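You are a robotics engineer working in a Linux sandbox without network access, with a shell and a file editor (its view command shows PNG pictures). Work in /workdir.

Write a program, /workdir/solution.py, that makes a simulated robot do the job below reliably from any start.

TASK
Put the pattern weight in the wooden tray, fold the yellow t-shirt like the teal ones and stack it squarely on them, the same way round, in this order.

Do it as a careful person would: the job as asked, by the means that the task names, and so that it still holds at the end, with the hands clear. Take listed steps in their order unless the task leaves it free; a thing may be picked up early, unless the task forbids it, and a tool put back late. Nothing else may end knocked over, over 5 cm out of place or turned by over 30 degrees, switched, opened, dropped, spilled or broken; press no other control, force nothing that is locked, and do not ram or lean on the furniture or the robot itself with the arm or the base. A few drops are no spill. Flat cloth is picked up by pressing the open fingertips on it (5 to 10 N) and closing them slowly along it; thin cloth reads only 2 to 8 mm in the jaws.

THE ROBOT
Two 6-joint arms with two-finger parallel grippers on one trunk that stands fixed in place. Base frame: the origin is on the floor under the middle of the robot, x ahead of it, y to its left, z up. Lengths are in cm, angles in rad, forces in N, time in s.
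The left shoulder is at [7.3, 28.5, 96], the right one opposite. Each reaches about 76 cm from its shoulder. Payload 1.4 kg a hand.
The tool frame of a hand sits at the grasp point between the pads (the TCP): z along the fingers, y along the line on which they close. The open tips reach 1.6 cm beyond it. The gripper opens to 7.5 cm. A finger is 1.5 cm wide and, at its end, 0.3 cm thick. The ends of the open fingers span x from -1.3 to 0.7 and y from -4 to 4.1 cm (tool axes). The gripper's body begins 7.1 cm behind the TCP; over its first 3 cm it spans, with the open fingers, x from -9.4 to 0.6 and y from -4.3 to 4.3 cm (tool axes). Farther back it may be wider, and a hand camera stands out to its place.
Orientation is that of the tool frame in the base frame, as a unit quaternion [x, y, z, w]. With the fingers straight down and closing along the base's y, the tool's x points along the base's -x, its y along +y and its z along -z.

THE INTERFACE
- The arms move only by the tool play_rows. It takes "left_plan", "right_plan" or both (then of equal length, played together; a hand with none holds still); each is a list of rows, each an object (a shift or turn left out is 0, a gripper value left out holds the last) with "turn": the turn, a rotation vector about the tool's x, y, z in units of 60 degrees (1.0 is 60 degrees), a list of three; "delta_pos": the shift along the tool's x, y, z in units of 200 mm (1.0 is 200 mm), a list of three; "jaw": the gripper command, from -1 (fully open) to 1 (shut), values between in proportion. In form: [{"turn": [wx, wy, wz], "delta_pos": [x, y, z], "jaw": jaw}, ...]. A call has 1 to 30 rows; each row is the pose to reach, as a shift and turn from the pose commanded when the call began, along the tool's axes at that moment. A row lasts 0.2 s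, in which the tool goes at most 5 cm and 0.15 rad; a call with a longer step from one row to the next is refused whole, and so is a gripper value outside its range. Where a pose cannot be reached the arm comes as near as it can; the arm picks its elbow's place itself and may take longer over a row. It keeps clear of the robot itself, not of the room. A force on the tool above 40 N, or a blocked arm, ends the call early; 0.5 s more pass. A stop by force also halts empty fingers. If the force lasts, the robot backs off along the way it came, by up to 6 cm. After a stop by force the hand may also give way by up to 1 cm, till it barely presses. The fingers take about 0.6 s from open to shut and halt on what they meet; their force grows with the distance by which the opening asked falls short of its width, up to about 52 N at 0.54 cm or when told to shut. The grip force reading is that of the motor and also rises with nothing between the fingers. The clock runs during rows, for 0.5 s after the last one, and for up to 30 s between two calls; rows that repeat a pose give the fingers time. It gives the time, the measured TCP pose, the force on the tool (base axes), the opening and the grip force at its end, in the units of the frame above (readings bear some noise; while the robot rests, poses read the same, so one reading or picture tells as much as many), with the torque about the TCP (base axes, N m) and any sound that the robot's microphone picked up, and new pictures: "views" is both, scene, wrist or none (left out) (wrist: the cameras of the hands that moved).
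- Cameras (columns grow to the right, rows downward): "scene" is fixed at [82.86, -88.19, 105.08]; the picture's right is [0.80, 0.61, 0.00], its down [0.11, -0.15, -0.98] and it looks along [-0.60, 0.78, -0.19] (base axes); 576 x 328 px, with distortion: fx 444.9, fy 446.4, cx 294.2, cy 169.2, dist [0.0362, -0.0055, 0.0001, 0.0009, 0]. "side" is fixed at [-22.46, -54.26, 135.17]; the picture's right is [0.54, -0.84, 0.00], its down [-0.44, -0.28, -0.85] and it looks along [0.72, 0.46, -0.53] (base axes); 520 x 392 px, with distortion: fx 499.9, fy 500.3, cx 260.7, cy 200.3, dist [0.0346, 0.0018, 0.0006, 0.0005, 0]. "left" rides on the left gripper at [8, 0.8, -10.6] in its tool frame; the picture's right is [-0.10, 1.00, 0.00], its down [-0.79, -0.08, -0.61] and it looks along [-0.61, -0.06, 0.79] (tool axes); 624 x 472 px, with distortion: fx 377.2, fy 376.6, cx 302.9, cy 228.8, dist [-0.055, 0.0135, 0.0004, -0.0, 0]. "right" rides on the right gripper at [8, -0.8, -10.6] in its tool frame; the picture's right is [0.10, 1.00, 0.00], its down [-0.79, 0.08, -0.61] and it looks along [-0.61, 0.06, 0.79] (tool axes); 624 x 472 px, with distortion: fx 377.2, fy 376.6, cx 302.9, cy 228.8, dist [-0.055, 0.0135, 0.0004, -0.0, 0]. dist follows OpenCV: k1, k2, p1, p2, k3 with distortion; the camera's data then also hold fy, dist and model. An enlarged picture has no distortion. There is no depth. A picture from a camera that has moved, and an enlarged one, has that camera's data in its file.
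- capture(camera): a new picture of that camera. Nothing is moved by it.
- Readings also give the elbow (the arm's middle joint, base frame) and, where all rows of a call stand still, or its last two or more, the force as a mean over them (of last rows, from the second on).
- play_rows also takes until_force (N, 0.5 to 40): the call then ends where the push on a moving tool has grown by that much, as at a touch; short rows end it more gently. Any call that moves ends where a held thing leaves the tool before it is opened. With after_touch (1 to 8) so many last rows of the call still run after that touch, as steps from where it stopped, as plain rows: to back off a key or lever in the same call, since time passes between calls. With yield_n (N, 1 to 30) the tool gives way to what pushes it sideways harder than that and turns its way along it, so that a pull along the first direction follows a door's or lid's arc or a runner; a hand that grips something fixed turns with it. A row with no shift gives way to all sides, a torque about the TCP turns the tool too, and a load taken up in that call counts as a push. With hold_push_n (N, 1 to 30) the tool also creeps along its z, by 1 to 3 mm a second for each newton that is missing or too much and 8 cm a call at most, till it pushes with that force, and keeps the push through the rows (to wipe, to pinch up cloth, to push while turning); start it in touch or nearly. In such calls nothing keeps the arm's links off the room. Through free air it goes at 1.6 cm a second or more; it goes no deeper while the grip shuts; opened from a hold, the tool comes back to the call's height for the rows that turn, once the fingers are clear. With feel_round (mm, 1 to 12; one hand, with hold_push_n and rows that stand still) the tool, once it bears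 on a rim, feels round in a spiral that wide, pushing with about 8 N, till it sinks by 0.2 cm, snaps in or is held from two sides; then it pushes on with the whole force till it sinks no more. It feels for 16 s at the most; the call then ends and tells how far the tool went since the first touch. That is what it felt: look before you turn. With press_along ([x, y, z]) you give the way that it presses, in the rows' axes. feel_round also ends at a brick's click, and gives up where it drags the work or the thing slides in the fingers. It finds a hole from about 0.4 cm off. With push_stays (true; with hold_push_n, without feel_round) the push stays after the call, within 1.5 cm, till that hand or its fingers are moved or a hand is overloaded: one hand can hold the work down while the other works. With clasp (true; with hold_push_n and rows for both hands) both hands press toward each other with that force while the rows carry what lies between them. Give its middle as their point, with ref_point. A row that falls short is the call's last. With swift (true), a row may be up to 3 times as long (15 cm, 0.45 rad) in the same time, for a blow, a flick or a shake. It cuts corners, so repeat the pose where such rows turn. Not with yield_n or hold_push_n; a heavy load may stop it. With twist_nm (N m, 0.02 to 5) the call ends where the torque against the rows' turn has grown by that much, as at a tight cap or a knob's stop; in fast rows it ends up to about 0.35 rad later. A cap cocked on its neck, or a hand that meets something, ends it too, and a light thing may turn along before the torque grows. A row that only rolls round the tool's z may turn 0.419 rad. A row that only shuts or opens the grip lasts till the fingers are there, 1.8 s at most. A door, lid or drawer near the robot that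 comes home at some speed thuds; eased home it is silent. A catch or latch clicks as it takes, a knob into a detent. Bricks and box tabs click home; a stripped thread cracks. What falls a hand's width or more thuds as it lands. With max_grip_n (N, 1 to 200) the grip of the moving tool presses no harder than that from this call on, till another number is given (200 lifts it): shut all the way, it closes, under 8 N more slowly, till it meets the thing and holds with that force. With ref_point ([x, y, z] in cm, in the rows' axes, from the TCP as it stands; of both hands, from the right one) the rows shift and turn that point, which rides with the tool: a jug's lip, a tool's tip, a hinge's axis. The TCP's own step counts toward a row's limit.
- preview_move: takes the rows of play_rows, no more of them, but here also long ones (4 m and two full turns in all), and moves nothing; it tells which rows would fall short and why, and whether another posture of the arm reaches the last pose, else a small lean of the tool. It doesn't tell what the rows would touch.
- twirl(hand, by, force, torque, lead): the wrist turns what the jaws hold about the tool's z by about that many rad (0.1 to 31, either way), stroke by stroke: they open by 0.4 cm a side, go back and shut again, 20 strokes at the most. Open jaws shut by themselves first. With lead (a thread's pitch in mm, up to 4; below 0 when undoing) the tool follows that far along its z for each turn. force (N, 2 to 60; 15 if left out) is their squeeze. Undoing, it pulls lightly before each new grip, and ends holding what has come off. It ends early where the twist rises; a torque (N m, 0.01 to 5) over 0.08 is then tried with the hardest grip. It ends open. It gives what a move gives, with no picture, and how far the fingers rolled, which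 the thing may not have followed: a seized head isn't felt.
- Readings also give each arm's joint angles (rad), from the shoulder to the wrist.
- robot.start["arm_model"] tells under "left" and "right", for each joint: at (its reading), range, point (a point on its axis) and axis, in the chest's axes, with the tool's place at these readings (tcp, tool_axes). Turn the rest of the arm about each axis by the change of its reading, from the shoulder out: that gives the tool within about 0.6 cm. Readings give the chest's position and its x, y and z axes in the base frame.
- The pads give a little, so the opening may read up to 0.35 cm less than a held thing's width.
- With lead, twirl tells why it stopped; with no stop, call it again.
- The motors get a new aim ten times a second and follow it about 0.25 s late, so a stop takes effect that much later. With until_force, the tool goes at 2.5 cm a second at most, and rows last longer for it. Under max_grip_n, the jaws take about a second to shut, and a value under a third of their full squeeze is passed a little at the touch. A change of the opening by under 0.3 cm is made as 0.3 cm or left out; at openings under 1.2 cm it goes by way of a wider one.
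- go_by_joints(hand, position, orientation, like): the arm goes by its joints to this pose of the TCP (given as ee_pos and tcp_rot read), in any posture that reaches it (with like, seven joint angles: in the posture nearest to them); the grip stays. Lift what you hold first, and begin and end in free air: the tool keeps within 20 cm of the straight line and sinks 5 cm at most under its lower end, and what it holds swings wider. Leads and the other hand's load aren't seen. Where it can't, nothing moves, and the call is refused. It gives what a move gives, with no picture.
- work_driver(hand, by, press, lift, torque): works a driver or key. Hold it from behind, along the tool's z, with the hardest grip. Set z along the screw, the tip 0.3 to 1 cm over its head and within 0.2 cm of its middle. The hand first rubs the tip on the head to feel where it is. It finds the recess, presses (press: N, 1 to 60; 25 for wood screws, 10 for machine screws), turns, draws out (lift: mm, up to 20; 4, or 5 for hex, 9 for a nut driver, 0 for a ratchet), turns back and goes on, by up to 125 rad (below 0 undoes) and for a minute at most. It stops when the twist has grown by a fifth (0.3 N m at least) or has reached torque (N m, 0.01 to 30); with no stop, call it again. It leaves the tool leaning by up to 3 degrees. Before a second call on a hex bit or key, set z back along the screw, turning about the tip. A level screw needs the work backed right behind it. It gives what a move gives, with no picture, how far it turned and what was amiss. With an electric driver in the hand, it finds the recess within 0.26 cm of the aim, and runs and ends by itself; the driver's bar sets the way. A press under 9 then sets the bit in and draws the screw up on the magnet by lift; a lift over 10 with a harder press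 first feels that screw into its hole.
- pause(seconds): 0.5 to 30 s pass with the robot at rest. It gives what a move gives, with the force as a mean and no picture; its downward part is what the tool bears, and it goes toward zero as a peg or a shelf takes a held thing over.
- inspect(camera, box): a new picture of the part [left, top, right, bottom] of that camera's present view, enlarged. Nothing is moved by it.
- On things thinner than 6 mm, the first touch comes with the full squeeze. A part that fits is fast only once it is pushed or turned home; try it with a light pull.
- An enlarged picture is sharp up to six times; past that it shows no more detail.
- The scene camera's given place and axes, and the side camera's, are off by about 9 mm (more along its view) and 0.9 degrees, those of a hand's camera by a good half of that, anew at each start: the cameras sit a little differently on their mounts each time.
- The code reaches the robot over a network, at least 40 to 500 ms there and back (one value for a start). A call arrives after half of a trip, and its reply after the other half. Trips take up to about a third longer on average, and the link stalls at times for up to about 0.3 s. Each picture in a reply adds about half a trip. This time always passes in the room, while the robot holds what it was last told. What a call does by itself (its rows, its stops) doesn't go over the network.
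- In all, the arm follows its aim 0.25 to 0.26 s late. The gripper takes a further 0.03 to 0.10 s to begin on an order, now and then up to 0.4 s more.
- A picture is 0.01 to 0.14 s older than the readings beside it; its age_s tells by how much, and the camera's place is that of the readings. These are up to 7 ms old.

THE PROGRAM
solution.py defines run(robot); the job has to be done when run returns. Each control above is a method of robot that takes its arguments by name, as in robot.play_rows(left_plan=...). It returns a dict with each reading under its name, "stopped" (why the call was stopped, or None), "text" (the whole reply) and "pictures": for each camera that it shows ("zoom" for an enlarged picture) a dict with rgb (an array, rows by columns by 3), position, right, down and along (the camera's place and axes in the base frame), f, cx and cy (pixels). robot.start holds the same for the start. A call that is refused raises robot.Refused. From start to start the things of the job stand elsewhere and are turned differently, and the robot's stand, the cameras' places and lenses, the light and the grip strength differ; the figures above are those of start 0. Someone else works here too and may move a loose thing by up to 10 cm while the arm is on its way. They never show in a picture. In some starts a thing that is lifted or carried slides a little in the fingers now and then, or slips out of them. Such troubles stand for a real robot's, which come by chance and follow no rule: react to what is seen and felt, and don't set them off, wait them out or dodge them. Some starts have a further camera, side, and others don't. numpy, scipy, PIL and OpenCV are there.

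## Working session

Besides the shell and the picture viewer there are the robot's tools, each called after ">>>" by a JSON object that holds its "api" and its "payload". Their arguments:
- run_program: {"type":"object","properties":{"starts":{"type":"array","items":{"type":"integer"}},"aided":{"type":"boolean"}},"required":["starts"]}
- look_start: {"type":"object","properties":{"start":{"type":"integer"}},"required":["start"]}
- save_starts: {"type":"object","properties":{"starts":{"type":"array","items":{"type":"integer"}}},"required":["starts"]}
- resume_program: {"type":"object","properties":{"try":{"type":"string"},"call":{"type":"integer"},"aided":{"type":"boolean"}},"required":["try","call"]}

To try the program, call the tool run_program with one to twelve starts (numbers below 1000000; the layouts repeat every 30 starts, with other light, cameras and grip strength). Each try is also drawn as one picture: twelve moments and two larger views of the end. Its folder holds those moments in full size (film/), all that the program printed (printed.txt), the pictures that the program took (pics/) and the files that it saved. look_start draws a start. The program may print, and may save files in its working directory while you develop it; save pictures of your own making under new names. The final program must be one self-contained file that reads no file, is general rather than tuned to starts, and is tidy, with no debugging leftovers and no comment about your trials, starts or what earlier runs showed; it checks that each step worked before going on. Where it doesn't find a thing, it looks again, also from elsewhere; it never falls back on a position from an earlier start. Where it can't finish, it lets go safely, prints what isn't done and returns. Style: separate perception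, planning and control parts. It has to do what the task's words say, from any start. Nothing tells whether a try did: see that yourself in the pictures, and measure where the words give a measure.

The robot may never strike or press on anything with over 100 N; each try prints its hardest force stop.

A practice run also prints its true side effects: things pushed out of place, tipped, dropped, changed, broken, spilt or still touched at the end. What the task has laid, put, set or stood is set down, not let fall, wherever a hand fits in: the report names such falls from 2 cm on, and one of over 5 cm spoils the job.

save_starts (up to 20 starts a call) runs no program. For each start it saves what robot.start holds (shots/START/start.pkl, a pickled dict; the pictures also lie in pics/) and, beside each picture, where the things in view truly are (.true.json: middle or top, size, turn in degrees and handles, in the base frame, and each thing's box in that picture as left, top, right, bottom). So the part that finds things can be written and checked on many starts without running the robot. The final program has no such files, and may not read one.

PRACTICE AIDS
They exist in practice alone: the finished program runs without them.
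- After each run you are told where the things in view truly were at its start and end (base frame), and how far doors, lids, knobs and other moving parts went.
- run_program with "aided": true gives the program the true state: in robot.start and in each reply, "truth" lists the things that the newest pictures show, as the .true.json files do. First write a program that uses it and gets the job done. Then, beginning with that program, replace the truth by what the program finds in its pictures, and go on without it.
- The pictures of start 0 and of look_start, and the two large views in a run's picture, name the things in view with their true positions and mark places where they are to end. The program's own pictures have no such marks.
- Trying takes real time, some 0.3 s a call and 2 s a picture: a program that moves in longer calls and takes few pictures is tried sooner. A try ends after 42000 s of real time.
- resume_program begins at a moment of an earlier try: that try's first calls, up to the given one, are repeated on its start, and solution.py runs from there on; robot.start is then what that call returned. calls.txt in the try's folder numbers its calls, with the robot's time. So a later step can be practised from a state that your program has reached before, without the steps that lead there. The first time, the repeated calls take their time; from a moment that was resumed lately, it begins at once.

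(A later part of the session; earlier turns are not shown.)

```bash
cd /workdir/dev; cat src/f_push.py src/k_stack.py src/j_fold.py
```

```text
# ======================================================================================
# Planning: sliding the pile of folded shirts
# ======================================================================================

@dataclass
class Stroke:
    """A hand's push on the pile: in which quarter of its frame, how far to the right of its middle, and how far."""
    hand: str
    quarter: int
    offset: float
    distance: float


class Pusher:
    """Plans pushes with the shut fingertips, which go ahead of the hand so that they touch the lowest shirt only."""
    GYRATION, GIVE = 7.2, 0.3
    RUN_UP, TIP_HEIGHT, LEAD, LEAST_LEAD = 3.0, 0.7, 0.55, 0.1
    RADII, ANGLES = np.arange(20, 72, 2.5), np.radians(np.arange(-180, 181, 15))
    SLANTS = sorted(itertools.product(np.arange(-0.6, 0.7, 0.15), (0.55, 0.4, 0.25, 0.1, 0.7, 0.85)),
                    key=lambda slant: abs(slant[0]) + 4 * abs(slant[1] - 0.55))

    def __init__(self, reach):
        self.reach, self.leads = reach, {}
        for hand in HANDS:
            leads = [[self.best_lead(hand, SHOULDER[hand][:2] + (radius, 0), angle) for angle in self.ANGLES] for radius in self.RADII]
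            self.leads[hand] = interpolate.RegularGridInterpolator((self.RADII, self.ANGLES), leads, bounds_error=False, fill_value=-1.0)

    def pose(self, hand, place, direction, side, tilt=0.0, lead=LEAD):
        """The pose that pushes at this place with the back of one finger or the other."""
        yaw = outward(hand, place) + wrap(direction + side * math.pi / 2 - outward(hand, place))
        return Pose(at_height(place - 0.3 * heading(direction), self.TIP_HEIGHT), yaw, tilt, side * lead)

    def best_lead(self, hand, place, direction):
        for (tilt, lead), side in itertools.product(self.SLANTS, (1, -1)):
            if joint_margins(self.reach.joints(hand, self.pose(hand, place, direction, side, tilt, lead))).min() > Reach.JOINT_MARGIN:
                return min(lead, self.LEAD)
        return -1.0

    def lead(self, hand, places, directions):
        away = places - SHOULDER[hand][:2]
        return self.leads[hand](np.stack([np.linalg.norm(away, axis=-1), wrap(directions - np.arctan2(away[..., 1], away[..., 0]))], -1))

    def advance(self, states, quarter, offset, distance):
        """The pile's x, y and angle after a push, where it is touched then, and the push's direction."""
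        turn = offset * np.maximum(distance, 0) / self.GYRATION ** 2
        direction = states[..., 2] + quarter * math.pi / 2
        middle = states[..., :2] + (distance * np.sinc(turn / 2 / math.pi))[..., None] * headings(direction + turn / 2)
        direction = direction + turn
        touch = middle - (PILE_SIZE[quarter % 2] / 2)[..., None] * headings(direction) - offset[..., None] * headings(direction + math.pi / 2)
        return np.concatenate([middle, (states[..., 2] + turn)[..., None]], -1), touch, direction

    def plan(self, start, miss, crowding):
        """Strokes that bring the pile to where its miss is small.

        Both functions take rows of the pile's x, y and angle; crowding also takes where it is touched.
        """
        options = np.array(list(itertools.product(range(4), (0, -1.3, 1.3, -2.6, 2.6, -4, 4), (1.5, 3, 4.5, 6, 8, 10))))
        options = options[(options[:, 0] != 2) | (np.abs(options[:, 1]) < 2)]
        quarter, offset, distance = options[:, 0].astype(int), options[:, 1], options[:, 2]
        states, costs, plans = state_of(start)[None], np.zeros(1), [[]]
        best, visited = (8 * miss(states)[0], []), []
        for _ in range(11):
            cost, awkward = costs[:, None] + 5.0 + distance * (0.4 + 0.05 * np.abs(offset)), 0.0
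            for share in (-self.RUN_UP / distance, 0.5, 1.0):
                after, touch, direction = self.advance(states[:, None], quarter, offset, share * distance)
                leads = np.array([self.lead(hand, touch, direction) for hand in HANDS])
                awkward = awkward + (self.LEAD - leads) * (2 + distance) + 100 * (leads < self.LEAST_LEAD)
                cost = cost + 10 * crowding(after, touch)
            awkward = awkward + 0.01 * np.array([reach_distance(hand, touch) for hand in HANDS])
            cost, hands = cost + awkward.min(0), awkward.argmin(0).ravel()
            outlook = (cost + miss(after)).ravel()
            if outlook.min() > best[0]:
                break
            order = np.argsort(outlook)
            cells = np.round(after.reshape(-1, 3)[order] / (2.5, 2.5, 0.15)) @ (1e6, 1e3, 1)
            firsts = np.sort(np.unique(cells, return_index=True)[1])
            firsts = firsts[~np.isin(cells[firsts], visited)][:400]
            visited, order = np.append(visited, cells[firsts]), order[firsts]
            order = np.append(order, np.argmin(cost + 8 * miss(after)))
            states, costs = after.reshape(-1, 3)[order], cost.ravel()[order]
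            plans = [plans[before] + [Stroke(HANDS[hand], quarter[k], offset[k], distance[k])]
                     for before, k, hand in zip(*np.divmod(order, len(options)), hands[order])]
            best = min(best, (costs[-1] + 8 * miss(states[-1]), plans[-1]), key=lambda option: option[0])
        return best[1]

    def outcome(self, frame, stroke):
        state = self.advance(state_of(frame), *(np.array(value) for value in (stroke.quarter, stroke.offset, stroke.distance)))[0]
        return Frame(state[:2], state[2])

    def rows(self, frame, stroke):
        """The poses of a stroke from its run-up on."""
        hand, way = stroke.hand, stroke.distance + self.GIVE
        distances = np.linspace(-self.RUN_UP, way, math.ceil((way + self.RUN_UP) / 1.2) + 1)
        same = np.ones(len(distances), int)
        _, places, directions = self.advance(state_of(frame), stroke.quarter * same, stroke.offset * same, distances)
        options = []
        for side in (1, -1):
            track = []
            for place, direction in zip(places, directions):
                poses = self.reach.settle({hand: self.pose(hand, place, direction, side)}, np.array([3.0, 0.7, 2.0]), track[-1] if track else None)
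                if poses is None or side * poses[hand].lean < 0:
                    break
                track.append(poses)
            turned = [abs(wrap(poses[hand].yaw - outward(hand, places[0]))) for poses in track]
            options.append((max(turned, default=0) - len(track), side, track))
        track = min(options)[2]
        if len(track) < 4:
            raise Blocked('the pile cannot be pushed from that side')
        return track


def state_of(frame):
    return np.array([*frame.origin, frame.angle])


def on_pile(states, along, across):
    """Where a point of the pile lies, for rows of its x, y and angle."""
    return states[..., :2] + along * headings(states[..., 2]) + across * headings(states[..., 2] + math.pi / 2)


def miss_of(goal, tolerance, turn_tolerance):
    """A function that tells, for rows of the pile's x, y and angle, by how much they are off this goal."""
    def miss(states):
        beyond = np.maximum(np.abs(goal.local(states[..., :2])) - tolerance, 0).sum(-1)
        return beyond + 15 * np.maximum(np.abs(wrap(states[..., 2] - goal.angle)) - turn_tolerance, 0)

    return miss


def crowding_of(table, home, obstacles):
    """A function that tells how much the pile and the fingers that touch it lack room."""
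    farthest_right = table.local(home.origin)[1] - 8

    def crowding(states, touch):
        on_table = table.local(states[..., :2])
        found = [7 - on_table[..., 0], farthest_right - on_table[..., 1], 26 - touch[..., 0]]
        for box in obstacles:
            rim = [box.distance(on_pile(states, *(corner * PILE_SIZE / 2))) for corner in np.array(list(itertools.product((-1, 0, 1), repeat=2)))]
            found += [3 - box.distance(touch), 1.2 - np.min(rim, axis=0)]
        return np.maximum(found, 0).sum(0)

    return crowding


class StackStep:
    """Slides the pile up to the folded shirt, where both hands reach it, draws the shirt onto it and slides it back."""
    GAP, GRIP_APART, GRIP_INSET, LIFT = 1.7, 13.2, 2.0, 9.0

    def __init__(self, bench):
        self.bench, self.arms, self.reach, self.hands = bench, bench.arms, bench.reach, ClothHands(bench.arms)
        self.pusher = Pusher(bench.reach)
        self.home, self.loaded = None, False

    def run(self, packet):
        bench = self.bench
        self.home = self.find_pile()
        goal = Frame(packet.frame.world((-(packet.size[0] + PILE_SIZE[0]) / 2 - self.GAP, 0)), packet.frame.angle)
        self.slide(miss_of(goal, 0.8, 0.08), [bench.tray, packet])
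        self.draw_on(packet)
        self.loaded = True
        bench.see_cloth(bench.pile.frame.origin, 13, 3, PILE_HEIGHT + 1.5)
        self.slide(miss_of(self.home, 1.2, 0.1), [bench.tray])
        bench.see_cloth(bench.pile.frame.origin, 13, 3, PILE_HEIGHT + 1.5)
        self.arms.rest()

    def find_pile(self):
        """Find the pile anew, and the end at which its collars lie."""
        bench = self.bench
        for radius, count in ((15, 3), (30, 6)):
            chart = bench.chart(bench.pile.frame.origin, radius, count, PILE_HEIGHT - 1, 6)
            teal = find_teal(chart)
            if teal is not None:
                bench.pile = turned_to_collar(chart.views, chart.outline(teal), PILE_HEIGHT, bench.table.angle)
                return bench.pile.frame
        raise Unfinished('the teal t-shirts are lost from sight')

    def follow_pile(self, guess, hands):
        bench = self.bench
        chart = bench.chart(guess.origin, 13, 2, PILE_HEIGHT + (0.5 if self.loaded else -1), 6, hands)
        found = blobs(opened(is_teal(chart.tones) | (is_yellow(chart.tones) & self.loaded), chart.scale))
        bench.pile = square_up(chart.outline(found[0]), guess.angle)

    def slide(self, miss, obstacles):
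        """Push the pile, looking after each push, until it misses its goal by little."""
        bench, arms = self.bench, self.arms
        crowding = crowding_of(bench.table, self.home, obstacles)
        for _ in range(16):
            frame = bench.pile.frame
            strokes = self.pusher.plan(frame, miss, crowding) if miss(state_of(frame)) > 0.6 else []
            if not strokes:
                break
            hand, rows = strokes[0].hand, self.pusher.rows(frame, strokes[0])
            back = rows[-3][hand].tip - rows[-1][hand].tip
            arms.rest([other_hand(hand)])
            arms.go(shifted(rows[0], 10 * UP), 0.0, settle=1)
            arms.glide(rows[:1], 14)
            arms.follow(rows[1:], settle=1)
            arms.glide([shifted(rows[-1], back), shifted(rows[-1], back + 10 * UP)], 15)
            self.follow_pile(self.pusher.outcome(frame, strokes[0]), [hand])
        return miss(state_of(bench.pile.frame))

    def draw_on(self, packet):
        """Lift the folded shirt by its fold and draw it onto the pile."""
        pile, fold = self.bench.pile.frame, -packet.size[0] / 2
        wanted = {hand: Pose(at_height(packet.frame.world((fold + self.GRIP_INSET, SIDE[hand] * self.GRIP_APART / 2)), 0), packet.frame.angle)
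                  for hand in HANDS}
        poses = self.reach.track([wanted], np.array([4.0, 0.7, 8.0]), wanted)[0]
        poses = self.hands.pinch(poses, 3.5, {hand: pose.tip[:2] + heading(packet.frame.angle) for hand, pose in poses.items()}, 9.0)

        def at(frame, along, height):
            return {hand: Pose(at_height(frame.world((along, packet.frame.local(pose.tip[:2])[1])), height),
                               pose.yaw + wrap(frame.angle - packet.frame.angle), pose.tilt, pose.lean) for hand, pose in poses.items()}

        end = fold + 1.5
        self.hands.carry([at(packet.frame, fold + self.GRIP_INSET - 0.3, 3), at(packet.frame, fold, self.LIFT), at(pile, 0, self.LIFT),
                          at(pile, end + 2, self.LIFT - 1), at(pile, end, PILE_HEIGHT + 0.8)], 10, settle=1)
        self.hands.release(HANDS, 2.5)


class FoldStep:
    """Folds the spread shirt: both sides in, then the collar's half over onto the hem's."""
    FOLD_LINE, BULGE = 8.75, 1.3
    SLEEVE_AT, SLEEVE_TO = 24.5, 26.5
    GRIP_APART, COLLAR_TO = 13.2, 1.5

    def __init__(self, bench):
        self.bench, self.reach, self.hands = bench, bench.reach, ClothHands(bench.arms)

    def run(self, lie):
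        """Gives the folded shirt's box, which points to its collar."""
        for side in (1, -1):
            self.fold_hem_corner(lie, side)
        for side in (-1, 1):
            self.fold_edge(lie, side, self.SLEEVE_AT, self.SLEEVE_TO)
        self.roll_collar(self.tuck_in(lie))
        patch = self.bench.see_cloth(lie.frame.world((7, 0)), 13, 3, 1.5)
        return square_up(patch.outline, lie.frame.angle - math.pi)

    def fold_hem_corner(self, lie, side):
        corner = lie.hem_corner(side, (1.1, 1.0))
        poses = single_pinch(self.reach, [corner + back * lie.along for back in range(8)], bearing(lie.across))
        goals = {hand: lie.frame.world((lie.frame.local(pose.tip[:2])[0] + 0.3, 1.5 * side)) for hand, pose in poses.items()}
        poses = self.hands.pinch(poses, 4.0, goals, drawn=2.0)
        self.hands.carry(carry_over(poses, goals, roll_profile(3.5), 0.8, 0.5), 14, settle=1)
        self.hands.release(list(poses), 2.0)

    def fold_edge(self, lie, side, at, to):
        """Take the side's edge at one place along the shirt and lay it over the fold line at another."""
        place = lie.patch.exit(lie.frame.world((at, 6 * side)), side * lie.across, 18) - 1.1 * side * lie.across
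        goal = lie.frame.world((to, 2 * side * self.FOLD_LINE - lie.frame.local(place)[1]))
        poses = single_pinch(self.reach, [place], bearing(lie.across))
        poses = self.hands.pinch(poses, 3.0, dict.fromkeys(poses, lie.frame.world((at, 0))))
        self.hands.carry(carry_over(poses, dict.fromkeys(poses, goal), arc_profile(max(0.38 * length(goal - place), 2.5)), 1.0, 0.6), 14, settle=1)
        self.hands.release(list(poses), 2.0)

    def tuck_in(self, lie):
        """Fold in what still stands out over the fold lines; gives how the strip lies then."""
        return Lie(self.bench.see_cloth(lie.frame.world((19, 0)), 21, 3, 1.2), lie.frame)

    def roll_collar(self, strip):
        middle = np.mean([side * strip.extent(side, 22, 32)[1] for side in (1, -1)])
        across = {hand: middle - SIDE[hand] * self.GRIP_APART / 2 for hand in HANDS}
        places = {hand: strip.patch.exit(strip.frame.world((26, y)), strip.along, 24) - 1.6 * strip.along for hand, y in across.items()}
        wanted = {hand: Pose(at_height(place, 0), bearing(-strip.along) - SIDE[hand] * math.pi / 2, 0.3) for hand, place in places.items()}
        poses = self.reach.track([wanted], np.array([4.0, 0.7, 8.0]), wanted)[0]
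        goals = {hand: strip.frame.world((self.COLLAR_TO, y)) for hand, y in across.items()}
        poses = self.hands.pinch(poses, 3.0, goals)
        self.hands.carry(carry_over(poses, goals, roll_profile(6.5), 3.0), 14, settle=1)
        self.hands.release(HANDS, 2.5)
```

```bash
cd /workdir/dev; cat src/f_plan.py src/f_shirt.py src/g_ctrl.py src/g_hands.py
```

```text
# ======================================================================================
# Planning: tool poses, paths and viewpoints
# ======================================================================================

class Unfinished(Exception):
    """A step of the job cannot be done."""


class Blocked(Exception):
    """A move cannot be made, or the robot ended it early."""


def mirrored(hand, degrees):
    """Joint angles from a posture given for both arms alike, with the azimuth counted inward."""
    side = SIDE[hand]
    return np.radians(degrees) * (-side, 1, 1, 1, side, side)


REST = {'left': mirrored('left', (0, -25, 118, 70, 0, 0)), 'right': mirrored('right', (-28, -25, 118, 70, 0, 0))}
SURVEY = (((20, 20, 90, 65, 0, 0), (-20, 20, 90, 65, 0, 0)),
          ((60, 20, 100, 80, 60, 35), (-40, 20, 70, 80, 0, 105)),
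          ((70, 0, 85, 80, 40, 105), (-30, 0, 95, 80, 45, 80)),
          ((35, 35, 70, 75, -10, -50), (-40, 0, 85, 80, -20, -105)),
          ((35, 20, 60, 80, -40, -105), (-35, 0, 100, 80, -50, -70)),
          ((10, 10, 65, 80, -55, -105), (-20, 0, 70, 80, -60, -105)),
          ((-10, 0, 100, 80, -20, -105), (20, 20, 60, 80, -40, -105)),
          ((-5, 10, 100, 60, -30, -70), (20, 35, 70, 75, -10, -50)),
          ((15, 45, 55, 55, 15, 20), (50, 20, 100, 80, 55, 45)),
          ((5, 0, 100, 80, 0, 0), (65, 0, 85, 80, 50, 105)),
          ((28, 0, 100, 80, 40, 70), (15, 45, 55, 55, 15, 20)))


@dataclass
class Pose:
    """Where the fingertips are and how the tool is turned.

    The fingers point by tilt toward the direction yaw; they close across it, and level unless there is a lean.
    """
    tip: np.ndarray
    yaw: float
    tilt: float = 0.0
    lean: float = 0.0

    def axes(self):
        return rot_z(self.yaw) @ rot_y(-self.tilt) @ TOOL_DOWN @ rot_x(self.lean)

    def angles(self):
        return np.array([self.yaw, self.tilt, self.lean])

    def slant(self):
        """The angle between the fingers and straight down."""
        return math.acos(math.cos(self.tilt) * math.cos(self.lean))

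    def moved(self, shift):
        return Pose(self.tip + shift, *self.angles())

    def toward(self, other, share):
        return Pose(self.tip + share * (other.tip - self.tip), *(self.angles() + share * (other.angles() - self.angles())))


def shifted(poses, shift):
    return {hand: pose.moved(shift) for hand, pose in poses.items()}


def outward(hand, place):
    return bearing(place[:2] - SHOULDER[hand][:2])


def reach_distance(hand, places):
    return np.linalg.norm(np.asarray(places)[..., :2] - SHOULDER[hand][:2], axis=-1)


def closing_yaw(hand, place, closing):
    """The more comfortable of the two yaws at which the fingers close along this direction."""
    return outward(hand, place) + wrap(closing + math.pi / 2 - outward(hand, place), math.pi)


class Reach:
    """Finds joint angles and tool orientations for the calibrated arms; an arm that is not named rests."""
    JOINT_MARGIN, BODY_GAP, ARM_GAP, RESTING_GAP, TABLE_GAP = 0.07, 0.5, 3.0, 5.5, 0.3
    TOLERANCE = 0.03
    LOOSE, LEVEL, FIRM = np.array([1.0, 1.0, 1.5]), np.array([1.0, 1.0, 5.0]), np.array([6.0, 1.0, 5.0])

    def __init__(self, models):
        self.models = models
        self.resting = {hand: arm_balls(hand, REST[hand]) for hand in HANDS}

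    def joints(self, hand, pose):
        axes = pose.axes()
        return self.models[hand].joints(pose.tip - TIP_Z * axes[:, 2], axes)

    def pose(self, hand, q):
        place, axes = self.models[hand].tool(q, 0)
        yaw, tilt, lean = Rotation.from_matrix(axes @ TOOL_DOWN).as_euler('ZYX')
        return Pose(place + TIP_Z * axes[:, 2], outward(hand, place) + wrap(yaw - outward(hand, place)), -tilt, -lean)

    def strains(self, poses):
        """By how much these poses overstep each limit, in rad or what is like it; 0 where they don't."""
        balls, found = dict(self.resting), []
        for hand, pose in poses.items():
            q = self.joints(hand, pose)
            balls[hand] = arm_balls(hand, q + self.models[hand].offset)
            found += [self.JOINT_MARGIN - joint_margins(q), [(self.BODY_GAP - body_gap(balls[hand])) / 15,
                                                             (self.TABLE_GAP - lowest_point(balls[hand], 13)) / 15]]
        least = self.ARM_GAP if len(poses) == 2 else self.RESTING_GAP
        found.append((least - ball_gaps(balls['left'], balls['right']).min(1)) / 15)
        return np.maximum(np.concatenate(found), 0)

    def gap(self, poses):
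        return arm_gap({**REST, **{hand: self.joints(hand, pose) for hand, pose in poses.items()}})

    def reaches(self, poses):
        return self.strains(poses).max() < self.TOLERANCE

    def settle(self, wanted, stiffness=LOOSE, start=None):
        """Poses at the wanted places, turned as little from the wanted orientations as the arms need, or None."""
        if not self.strains(wanted).any():
            return wanted
        aim, weights = np.concatenate([pose.angles() for pose in wanted.values()]), np.tile(stiffness, len(wanted))

        def poses_at(angles):
            return {hand: Pose(wanted[hand].tip, *own) for hand, own in zip(wanted, angles.reshape(-1, 3))}

        def misfits(angles):
            return np.concatenate([weights * (angles - aim), 25 * self.strains(poses_at(angles))])

        easy = {hand: Pose(pose.tip, outward(hand, pose.tip), 0.6) for hand, pose in wanted.items()}
        for first in (start or wanted, easy):
            angles = np.concatenate([first[hand].angles() for hand in wanted])
            poses = poses_at(optimize.least_squares(misfits, angles, xtol=2e-3, ftol=2e-3, max_nfev=25).x)
            if self.reaches(poses):
                return poses
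        return None

    def track(self, rows, stiffness, start):
        """Settled poses for a list of wanted ones, each sought from the one before."""
        track = [start]
        for wanted in rows:
            poses = self.settle(wanted, stiffness, track[-1])
            if poses is None:
                raise Blocked(f'{[np.round(pose.tip).tolist() for pose in wanted.values()]} is out of reach')
            track.append(poses)
        return track[1:]


def rows_through(stations, speed):
    """Evenly paced poses per hand, one for each row, along stations of which the first is the present one."""
    keys = np.array([[[*station[hand].tip, *station[hand].angles()] for hand in stations[0]] for station in stations])
    legs = np.linalg.norm(np.diff(keys, axis=0) * (1, 1, 1, 15, 10, 10), axis=2).max(1)
    run = np.concatenate([[0], np.cumsum(legs + 1e-6)])
    steps = math.ceil(run[-1] / speed / 0.2) + 1
    pace = np.cumsum(np.minimum(np.minimum(np.arange(steps), np.arange(steps)[::-1]) + 0.7, 2.0))
    values = interpolate.interp1d(run / run[-1], keys, axis=0)(pace / pace[-1])
    return [{hand: Pose(own[:3], *own[3:]) for hand, own in zip(stations[0], row)} for row in values]


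def joint_path(starts, goals, clearance):
    """An eased path of joint angles per hand, raised where it would dip toward the table."""
    steps = 2
    for hand, goal in goals.items():
        way = length(forward(hand, goal)[0] - forward(hand, starts[hand])[0])
        steps = max(steps, math.ceil(way / 6), math.ceil(length(goal - starts[hand]) / 0.24))
    paths = {}
    for hand, goal in goals.items():
        floor = min(clearance, *(lowest_point(arm_balls(hand, q)) for q in (starts[hand], goal)))
        paths[hand] = []
        for i in range(steps):
            q = starts[hand] + ease((i + 1) / steps) * (goal - starts[hand])
            for _ in range(30):
                if lowest_point(arm_balls(hand, q)) > floor - 0.01:
                    break
                q = q - (0, 0.015, 0.005, 0, 0, 0)
            paths[hand].append(q)
    return paths


def least_gap(starts, paths):
    steps = len(next(iter(paths.values())))
    return min(arm_gap({**starts, **{hand: path[i] for hand, path in paths.items()}}) for i in range(steps))


class Viewpoints:
    """Chooses arm postures from which the hand cameras see given places well."""

    def __init__(self, eyes, allowed):
        self.eyes, self.options = eyes, []
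        postures = itertools.product(range(-50, 81, 10), ((0, 65), (0, 85), (0, 100), (20, 50), (20, 70), (20, 90), (40, 40), (40, 60), (55, 35)),
                                     (60, 80), range(-60, 61, 20), (-105, -70, -35, 0, 35, 70, 105))
        for (azimuth, arm, *wrist), hand in itertools.product(postures, HANDS):
            q = mirrored(hand, (azimuth, *arm, *wrist))
            place, axes = eyes.models[hand].tool(q, 0)
            shift, turn = eyes.mounts[hand]
            if (axes @ turn)[2, 2] < -0.8 and place[2] > TABLE_Z + 18 and allowed(arm_balls(hand, q)[10:]):
                if arm_gap({**REST, hand: q}) > 5 and body_gap(arm_balls(hand, q)) > 1:
                    self.options.append((hand, q, place + axes @ shift, axes @ turn))
        self.places, self.axes = (np.array([option[i] for option in self.options]) for i in (2, 3))
        self.is_left = np.array([option[0] == 'left' for option in self.options])

    def quality(self, points):
        """How well each option sees each point, from 0 to 1."""
        offsets = points - self.places[:, None]
        local, distance = offsets @ self.axes, np.linalg.norm(offsets, axis=-1)
        visible = np.zeros(distance.shape, bool)
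        for hand, own in zip(HANDS, (self.is_left, ~self.is_left)):
            free = np.pad(~grown(self.eyes.grippers[hand], 16)[10:-10, 10:-10], 10)
            pixels = (local[own] / np.maximum(local[own][..., 2:], 1e-3)) @ self.eyes.lenses[hand].T
            visible[own] = free[np.clip(pixels[..., 1], 0, free.shape[0] - 1).astype(int),
                                np.clip(pixels[..., 0], 0, free.shape[1] - 1).astype(int)]
        return visible * np.clip((-offsets[..., 2] / distance - 0.6) / 0.4, 0, 1) * np.minimum(1, 42 / distance)

    def choose(self, centre, radius, count, hands=HANDS):
        """So many postures, from different places, that together cover this disc on the table."""
        grid = np.array(list(itertools.product(np.linspace(-1, 1, 13), repeat=2)))
        points = np.array([at_height(centre + radius * g, 1.0) for g in grid if length(g) <= 1.01])
        quality = self.quality(points) * np.array([option[0] in hands for option in self.options])[:, None]
        covered, fresh, chosen = np.zeros(len(points)), np.ones(len(quality)), []
        for _ in range(count):
            best = int(np.argmax(fresh * ((1 - np.exp(-1.5 * quality)) @ np.exp(-1.5 * covered))))
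            covered += quality[best]
            fresh *= np.clip(np.linalg.norm(self.places - self.places[best], axis=1) / 9, 0, 1)
            chosen.append(self.options[best][:2])
        return chosen


class Terrain:
    """A coarse grid of the table, for carrying something low and around what lies there."""
    STEP = 2.0

    def __init__(self, table, obstacles):
        """Each obstacle is a function that gives the distance to it, and its height."""
        self.places = np.stack(np.meshgrid(np.arange(10, 80, self.STEP), np.arange(-70, 60, self.STEP), indexing='ij'), -1)
        self.edge = table.local(self.places)[..., 0]
        distances = np.array([distance(self.places) for distance, _ in obstacles])
        self.room = np.minimum(distances.min(0), self.edge)
        self.heights = np.max([height * np.clip((7.5 - d) / 3, 0, 1) for d, (_, height) in zip(distances, obstacles)], axis=0)

    def cell(self, place):
        return int(np.linalg.norm(self.places - place, axis=-1).argmin())

    def handover(self, start):
        """A free spot that both hands reach with ease."""
        far = np.max([reach_distance(hand, self.places) for hand in HANDS], axis=0)
        cost = np.maximum(far, 50) + 0.15 * np.linalg.norm(self.places - start, axis=-1) + 6 * np.maximum(7 - self.room, 0)
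        return self.places.reshape(-1, 2)[cost.argmin()]

    def route(self, start, goal, strain):
        """Places from start to goal, and the height that has to be cleared at each; strain tells the arm's at a place."""
        strains = np.apply_along_axis(strain, -1, self.places)
        cost = (1 + 2 * self.heights + 5 * np.maximum(4 - self.edge, 0) + 100 * (strains > 0) + 4 * grown(strains > 0, 1)).ravel()
        index = np.arange(cost.size).reshape(strains.shape)
        links = [(index[:-1], index[1:], 1.0), (index[:, :-1], index[:, 1:], 1.0),
                 (index[:-1, :-1], index[1:, 1:], 1.41), (index[:-1, 1:], index[1:, :-1], 1.41)]
        a, b, size = (np.concatenate([np.broadcast_to(link[i], link[0].shape).ravel() for link in links]) for i in range(3))
        graph = sparse.csr_matrix((size * (cost[a] + cost[b]), (a, b)), shape=(cost.size,) * 2)
        previous = sparse.csgraph.dijkstra(graph, directed=False, indices=self.cell(goal), return_predecessors=True)[1]
        cells = [self.cell(start)]
        while previous[cells[-1]] >= 0:
            cells.append(previous[cells[-1]])
        places = np.vstack([start, start, self.places.reshape(-1, 2)[cells[1:-1]], goal, goal])
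        places[1:-1] = ndimage.uniform_filter1d(places, 3, axis=0)[1:-1]
        return places, self.heights.ravel()[[self.cell(place) for place in places]]


def choose_site(table, obstacles):
    """Where to spread the shirt: a frame at the place of its collar that points toward its hem."""
    body = np.array(list(itertools.product(np.linspace(2.5, PATTERN.LENGTH + 1, 8), np.linspace(-14, 14, 7))))
    sleeves = np.array(list(itertools.product((9, 16), (-19, -16, 16, 19))))
    best = []
    for x, y, angle in itertools.product(np.arange(23, 46, 1.0), np.arange(-30, 31, 1.5), np.radians(np.arange(-50, 51, 10))):
        site = Frame(np.array([x, y]), angle)
        far = max(reach_distance(hand, site.world((PATTERN.LENGTH - 3, 8 * SIDE[hand]))) for hand in HANDS)
        shoulders = {hand: site.world((4, 11 * SIDE[hand])) for hand in HANDS}
        cost = far + 12 * abs(wrap(angle - table.angle))
        cost += sum(1.5 * max(28 - reach_distance(hand, place), 0) + 3 * max(27 - place[0], 0) for hand, place in shoulders.items())
        for points, weight in ((site.world(body), 8.0), (site.world(sleeves), 2.0)):
            room = min(table.local(points)[:, 0].min(), *(box.distance(points).min() for box in obstacles))
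            cost += weight * max(1.5 - room, 0)
        best.append((cost, site))
    return min(best, key=lambda option: option[0])[1]


# ======================================================================================
# Planning: holding and laying cloth
# ======================================================================================

def pinch_poses(reach, places, closing, slack):
    """Poses that pinch at a place per hand and close along a direction, as far as the slack lets them turn."""
    options = []
    for tilt in (0.0, 0.3, 0.6):
        wanted = {}
        for hand, place in places.items():
< truncated lines 294-324 >
...(left - right) - math.pi / 2))


def uncrossed(places):
    """Two places shared out so that the arms need not cross."""
    return dict(zip(HANDS, sorted(places, key=lambda place: -place[1])))


class Span:
    """Two hands that hold an edge of cloth between them, each turned to that edge about as it was at the pinch."""

    def __init__(self, poses):
        self.frame = pair_frame({hand: pose.tip for hand, pose in poses.items()})
        self.width = length(poses['left'].tip - poses['right'].tip)
        self.turns = {hand: np.clip(wrap(pose.yaw - self.frame.angle), -0.5, 0.5) for hand, pose in poses.items()}

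    def at(self, frame, along, height):
        lean = np.clip((26 - self.width) / 40, 0, 0.25)
        return {hand: Pose(at_height(frame.world((along, SIDE[hand] * self.width / 2)), height),
                           frame.angle + self.turns[hand], 0.15, SIDE[hand] * lean) for hand in HANDS}

    def loosely_at(self, frame, height):
        """The same places, with the fingers pointing away from their shoulders."""
        return {hand: Pose(pose.tip, outward(hand, pose.tip), 0.3) for hand, pose in self.at(frame, 0, height).items()}

    def limit(self, reach, frame, distances, height, slant):
        """The first of these distances along the frame at which the hands can be without slanting more than this."""
        for along in distances:
            poses = reach.settle(self.at(frame, along, height))
            if poses and max(pose.slant() for pose in poses.values()) < slant:
                return along
        raise Blocked('there is no room to lay the cloth')


def between(first, second, share):
    return Frame(first.origin + share * (second.origin - first.origin), first.angle + share * (second.angle - first.angle))


def carry_over(poses, goals, profile, end_height, lean=0.0):
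    """Stations that carry pinched cloth to a goal per hand; the profile gives shares of the way and heights."""
    stations = []
    for share, rise in profile:
        stations.append({})
        for hand, pose in poses.items():
            way = goals[hand] - pose.tip[:2]
            back = share * lean * (unit(way) @ heading(pose.yaw + math.pi / 2))
            stations[-1][hand] = Pose(at_height(pose.tip[:2] + share * way, rise + share * end_height), pose.yaw, pose.tilt, pose.lean - back)
    return stations


def arc_profile(height):
    return [((1 - math.cos(angle)) / 2, height * math.sin(angle)) for angle in np.linspace(0, math.pi, 9)[1:]]


def roll_profile(height):
    return [(share, height * rise) for share, rise in ((0.03, 0.3), (0.12, 0.7), (0.25, 1), (0.75, 1), (0.9, 0.6), (1, 0))]


# ======================================================================================
# Control: moving the arms
# ======================================================================================

class Arms:
    """Plays paths of joint angles, making up for the joints' friction and the wrists' slowness."""
    FRICTION = np.radians([0.38, 1.2, 1.0, 0.9, 0.68, 0.6])
    LEAD = np.array([0.0, 0.0, 0.0, 0.8, 0.6, 0.7])
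    HARMLESS = (1.2, 0.1)

    def __init__(self, robot):
        self.robot, self.reply = robot, robot.start
        self.reach = Reach({hand: ArmModel(hand) for hand in HANDS})
        self.q = {hand: read_joints(self.reply, hand) for hand in HANDS}
        self.aim, self.sent, self.pose, self.adrift = {}, {}, {}, set()
        self.way = {hand: np.zeros(6) for hand in HANDS}
        self.drive = {hand: np.zeros(6) for hand in HANDS}
        self.friction = {hand: self.FRICTION.copy() for hand in HANDS}
        for hand in HANDS:
            self.restart(hand)

    def take(self, reply):
        self.reply = reply
        for hand in HANDS:
            q = read_joints(reply, hand)
            self.way[hand] = np.clip(self.way[hand] + (q - self.q[hand]) / 0.01, -1, 1)
            self.q[hand] = q

    def restart(self, hand):
        """Go on from the measured pose, as the commanded one is known only roughly."""
        self.aim[hand], self.sent[hand], self.drive[hand] = self.q[hand], forward(hand, self.q[hand]), np.zeros(6)
        self.pose[hand] = self.reach.pose(hand, self.q[hand])
        self.adrift.add(hand)

    def anchor(self, hand):
        """In free air, make the robot's commanded pose the one that is assumed here."""
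        place, axes = self.sent[hand]
        try:
            self.take(self.robot.go_by_joints(hand=hand, position=place.tolist(), like=list(self.reply[hand + '_joint angles']),
                                              orientation=Rotation.from_matrix(axes).as_quat().tolist()))
        except self.robot.Refused:
            return
        if self.reply['stopped']:
            self.restart(hand)
        else:
            self.adrift.discard(hand)

    def tip(self, hand):
        place, axes = self.reach.models[hand].tool(self.q[hand], self.way[hand])
        return place + TIP_Z * axes[:, 2]

    def opening(self, hand):
        return self.reply[hand + '_gripper_width']

    def commands(self, hand, path):
        """The joint angles to ask for so that the arm follows this path."""
        before, asked = self.aim[hand], []
        drive = self.drive[hand]
        for q, after in zip(path, path[1:] + path[-1:]):
            drive = np.clip(drive + (q - before) / 0.005, -1, 1)
            wanted = q + drive * self.friction[hand] + self.LEAD * np.clip(after - q, -0.2, 0.2)
            asked.append(np.clip(wanted, JOINT_LOW - (0, 0, 0.1, 0, 0, 0) + 0.01, JOINT_HIGH - 0.01))
            before = q
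        self.aim[hand], self.drive[hand] = path[-1], drive
        return asked

    def play(self, paths, openings=None, settle=0, **options):
        """Follow a list of joint angles per hand, one for each row; openings gives the jaws' gap per row."""
        if least_gap(self.aim, paths) < min(0.0, arm_gap(self.aim) - 0.5):
            raise Blocked('the arms would meet')
        paths = {hand: list(path) + [path[-1]] * settle for hand, path in paths.items()}
        asked = {hand: [forward(hand, q) for q in self.commands(hand, path)] for hand, path in paths.items()}
        rows, before = [], {hand: self.sent[hand] for hand in paths}
        for i in range(len(next(iter(paths.values())))):
            steps = {hand: (asked[hand][i][0] - before[hand][0], turn_between(before[hand][1], asked[hand][i][1])) for hand in paths}
            parts = max(max(math.ceil(length(shift) / 14.5), math.ceil(length(turn) / 0.43), 1) for shift, turn in steps.values())
            for share in np.arange(1, parts + 1) / parts:
                poses = {hand: (before[hand][0] + share * shift, before[hand][1] @ rot_vec(share * turn))
                         for hand, (shift, turn) in steps.items()}
                rows.append((poses, openings[i] if openings and i < len(openings) else None))
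            before = rows[-1][0]
        for first in range(0, len(rows), 30):
            last = first + 30 >= len(rows)
            self.send(rows[first:first + 30], {key: value for key, value in options.items() if last or key != 'views'})

    def send(self, rows, options):
        plans = {}
        for hand in rows[0][0]:
            place, axes = self.sent[hand]
            plan = plans[hand + '_plan'] = []
            for poses, opening in rows:
                plan.append({'delta_pos': ((poses[hand][0] - place) @ axes / 20).tolist(),
                             'turn': (turn_between(axes, poses[hand][1]) / (math.pi / 3)).tolist()})
                if opening is not None:
                    plan[-1]['jaw'] = 1 - 2 * float(opening) / JAW_OPEN
        self.take(self.robot.play_rows(**plans, swift=True, **options))
        self.sent.update(rows[-1][0])
        shortfalls = np.array(re.findall(r'short by ([\d.]+) cm and ([\d.]+) rad', self.reply['text']), float).reshape(-1, 2)
        if self.reply['stopped'] or (shortfalls > self.HARMLESS).any():
            for hand in rows[0][0]:
                self.restart(hand)
            raise Blocked(self.reply['stopped'] or 'a pose is out of reach')
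        if len(shortfalls):
            self.adrift.update(rows[0][0])

    def learn_friction(self):
        """After a long move that has settled: shift the friction estimates by part of what is left over."""
        for hand in HANDS:
            left_over = (self.aim[hand] - self.q[hand]) * np.trunc(self.drive[hand])
            self.friction[hand] = np.clip(self.friction[hand] + 0.25 * np.clip(left_over, -0.008, 0.008),
                                          0.4 * self.FRICTION, 1.8 * self.FRICTION)

    def travel(self, goals, opening=None, clearance=10.0, **options):
        """Go through free air to these joint angles, one arm after the other where they would meet."""
        orders = [[goals]] + [[{hand: goals[hand]} for hand in order] for order in itertools.permutations(goals)]
        plans = []
        for order in orders:
            now, legs, gap = dict(self.aim), [], 1.5
            for leg in order:
                legs.append(joint_path(now, leg, clearance))
                gap = min(gap, least_gap(now, legs[-1]))
                now.update(leg)
            plans.append((gap, legs))
        for paths in max(plans, key=lambda plan: plan[0])[1]:
            self.play(paths, [opening], **options)

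    def go(self, poses, opening=None, **options):
        """Travel to these poses."""
        poses = self.reach.track([poses], Reach.LOOSE, poses)[0]
        self.travel({hand: self.reach.joints(hand, pose) for hand, pose in poses.items()}, opening, **options)
        self.pose.update(poses)

    def poses(self, hands):
        return {hand: self.pose[hand] for hand in hands}

    def follow(self, rows, openings=None, stiffness=Reach.LOOSE, **options):
        """Pass through poses per hand, one for each row, as nearly in their orientation as the arms can."""
        track = self.reach.track(rows, stiffness, self.poses(rows[0]))
        self.play({hand: [self.reach.joints(hand, poses[hand]) for poses in track] for hand in rows[0]}, openings, **options)
        self.pose.update(track[-1])

    def glide(self, stations, speed=20.0, opening=None, **options):
        """Pass smoothly through these stations."""
        self.follow(rows_through([self.poses(stations[0]), *stations], speed), [opening], **options)

    def shift(self, hands, shift, speed=20.0, **options):
        self.glide([shifted(self.poses(hands), shift)], speed, **options)

    def jaws(self, hands, opening, **options):
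        self.play({hand: [self.aim[hand]] for hand in hands}, [opening], **options)

    def rest(self, hands=HANDS, opening=JAW_OPEN):
        goals = {hand: REST[hand] for hand in hands}
        goals = {hand: q for hand, q in goals.items() if length(q - self.aim[hand]) > 0.02}
        if goals:
            self.travel(goals, opening)
        for hand in self.adrift.intersection(hands):
            self.anchor(hand)

    def clear(self, hands):
        """Open these hands, raise those that are down at the table, and rest them."""
        self.jaws(hands, JAW_OPEN, settle=1)
        low = [hand for hand in hands if self.tip(hand)[2] < TABLE_Z + 12]
        if low:
            self.pose.update({hand: self.reach.pose(hand, self.aim[hand]) for hand in low})
            self.shift(low, 12 * UP)
        self.rest(hands)

    def view(self, hand):
        return View(hand, self.reply['pictures'][hand], self.q[hand], self.way[hand], self.q[other_hand(hand)])


class ClothHands:
    """Pinches, stretches and releases cloth."""
    PRESS, LEAST_HELD, MOST_HELD = 1.0, 0.06, 2.5

    def __init__(self, arms):
        self.arms = arms

    def holding(self):
        return [hand for hand in HANDS if self.LEAST_HELD < self.arms.opening(hand) < self.MOST_HELD]

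    def pinch(self, poses, opening, toward, rise=7.0, drawn=0.0):
        """Take the cloth at these poses, and give those in which it is held.

        A hand that misses tries again a little toward a place; drawn moves the hands that way as they shut.
        """
        arms, poses = self.arms, dict(poses)
        arms.rest([hand for hand in HANDS if hand not in poses])
        arms.go(shifted(poses, rise * UP), opening, settle=1)
        inward = {hand: np.append(unit(toward[hand] - pose.tip[:2]), 0) for hand, pose in poses.items()}
        empty = list(poses)
        for attempt in range(3):
            if attempt:
                self.release(empty, opening, rise)
                poses.update({hand: poses[hand].moved(inward[hand]) for hand in empty})
            heights = [0.75 * rise, 0.3 * rise + 0.8, 1.2, 0.7, 0.1, -self.PRESS / 2, -self.PRESS, -self.PRESS]
            arms.follow([{hand: poses[hand].moved(height * UP) for hand in empty} for height in heights], stiffness=Reach.LEVEL)
            shares = [0.2, 0.4, 0.6, 0.8, 1, 1, 1] if drawn else [0.5, 1, 1, 1]
            arms.follow([{hand: poses[hand].moved(share * drawn * inward[hand] - (self.PRESS + 0.2 * (i % 2 == 0)) * UP) for hand in empty}
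                         for i, share in enumerate(shares)], [opening * (1 - share) for share in shares[:shares.index(1) + 1]], Reach.LEVEL)
            empty = [hand for hand in poses if hand not in self.holding()]
            if not empty:
                return {hand: pose.moved(drawn * inward[hand]) for hand, pose in poses.items()}
        raise Blocked('a hand has not caught the cloth')

    def carry(self, stations, speed, **options):
        self.arms.glide(stations, speed, **options)
        if set(stations[0]) - set(self.holding()):
            raise Blocked('the cloth has left a hand')

    def release(self, hands, opening, rise=10.0):
        self.arms.jaws(hands, opening)
        self.arms.shift(hands, rise * UP, 30)

    def stretch(self, span, frame, along, height):
        """Draw the hands apart until the cloth between them is taut, and keep that width."""
        for _ in range(8):
            measured = length(self.arms.tip('left') - self.arms.tip('right'))
            if span.width - measured > 1.2:
                break
            span.width += 3.5
            self.carry([span.at(frame, along, height)], 20)
        span.width = measured + 0.3

    def put_down(self, spot):
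        """After a mishap: lower what is still held, onto this spot if it hangs, and let go."""
        arms, held = self.arms, self.holding()
        for hand in HANDS:
            arms.pose[hand] = arms.reach.pose(hand, arms.aim[hand])
        if len(held) == 1 and arms.tip(held[0])[2] > TABLE_Z + 12:
            arms.clear([other_hand(held[0])])
            arms.go({held[0]: Pose(at_height(spot, arms.tip(held[0])[2] - TABLE_Z), outward(held[0], spot), 0.3)})
            arms.glide([{held[0]: Pose(at_height(spot, 3), outward(held[0], spot))}])
        elif held:
            arms.glide([{hand: Pose(at_height(arms.pose[hand].tip, min(arms.pose[hand].tip[2] - TABLE_Z, 3)), *arms.pose[hand].angles())
                         for hand in held}])
        arms.clear(HANDS)
```

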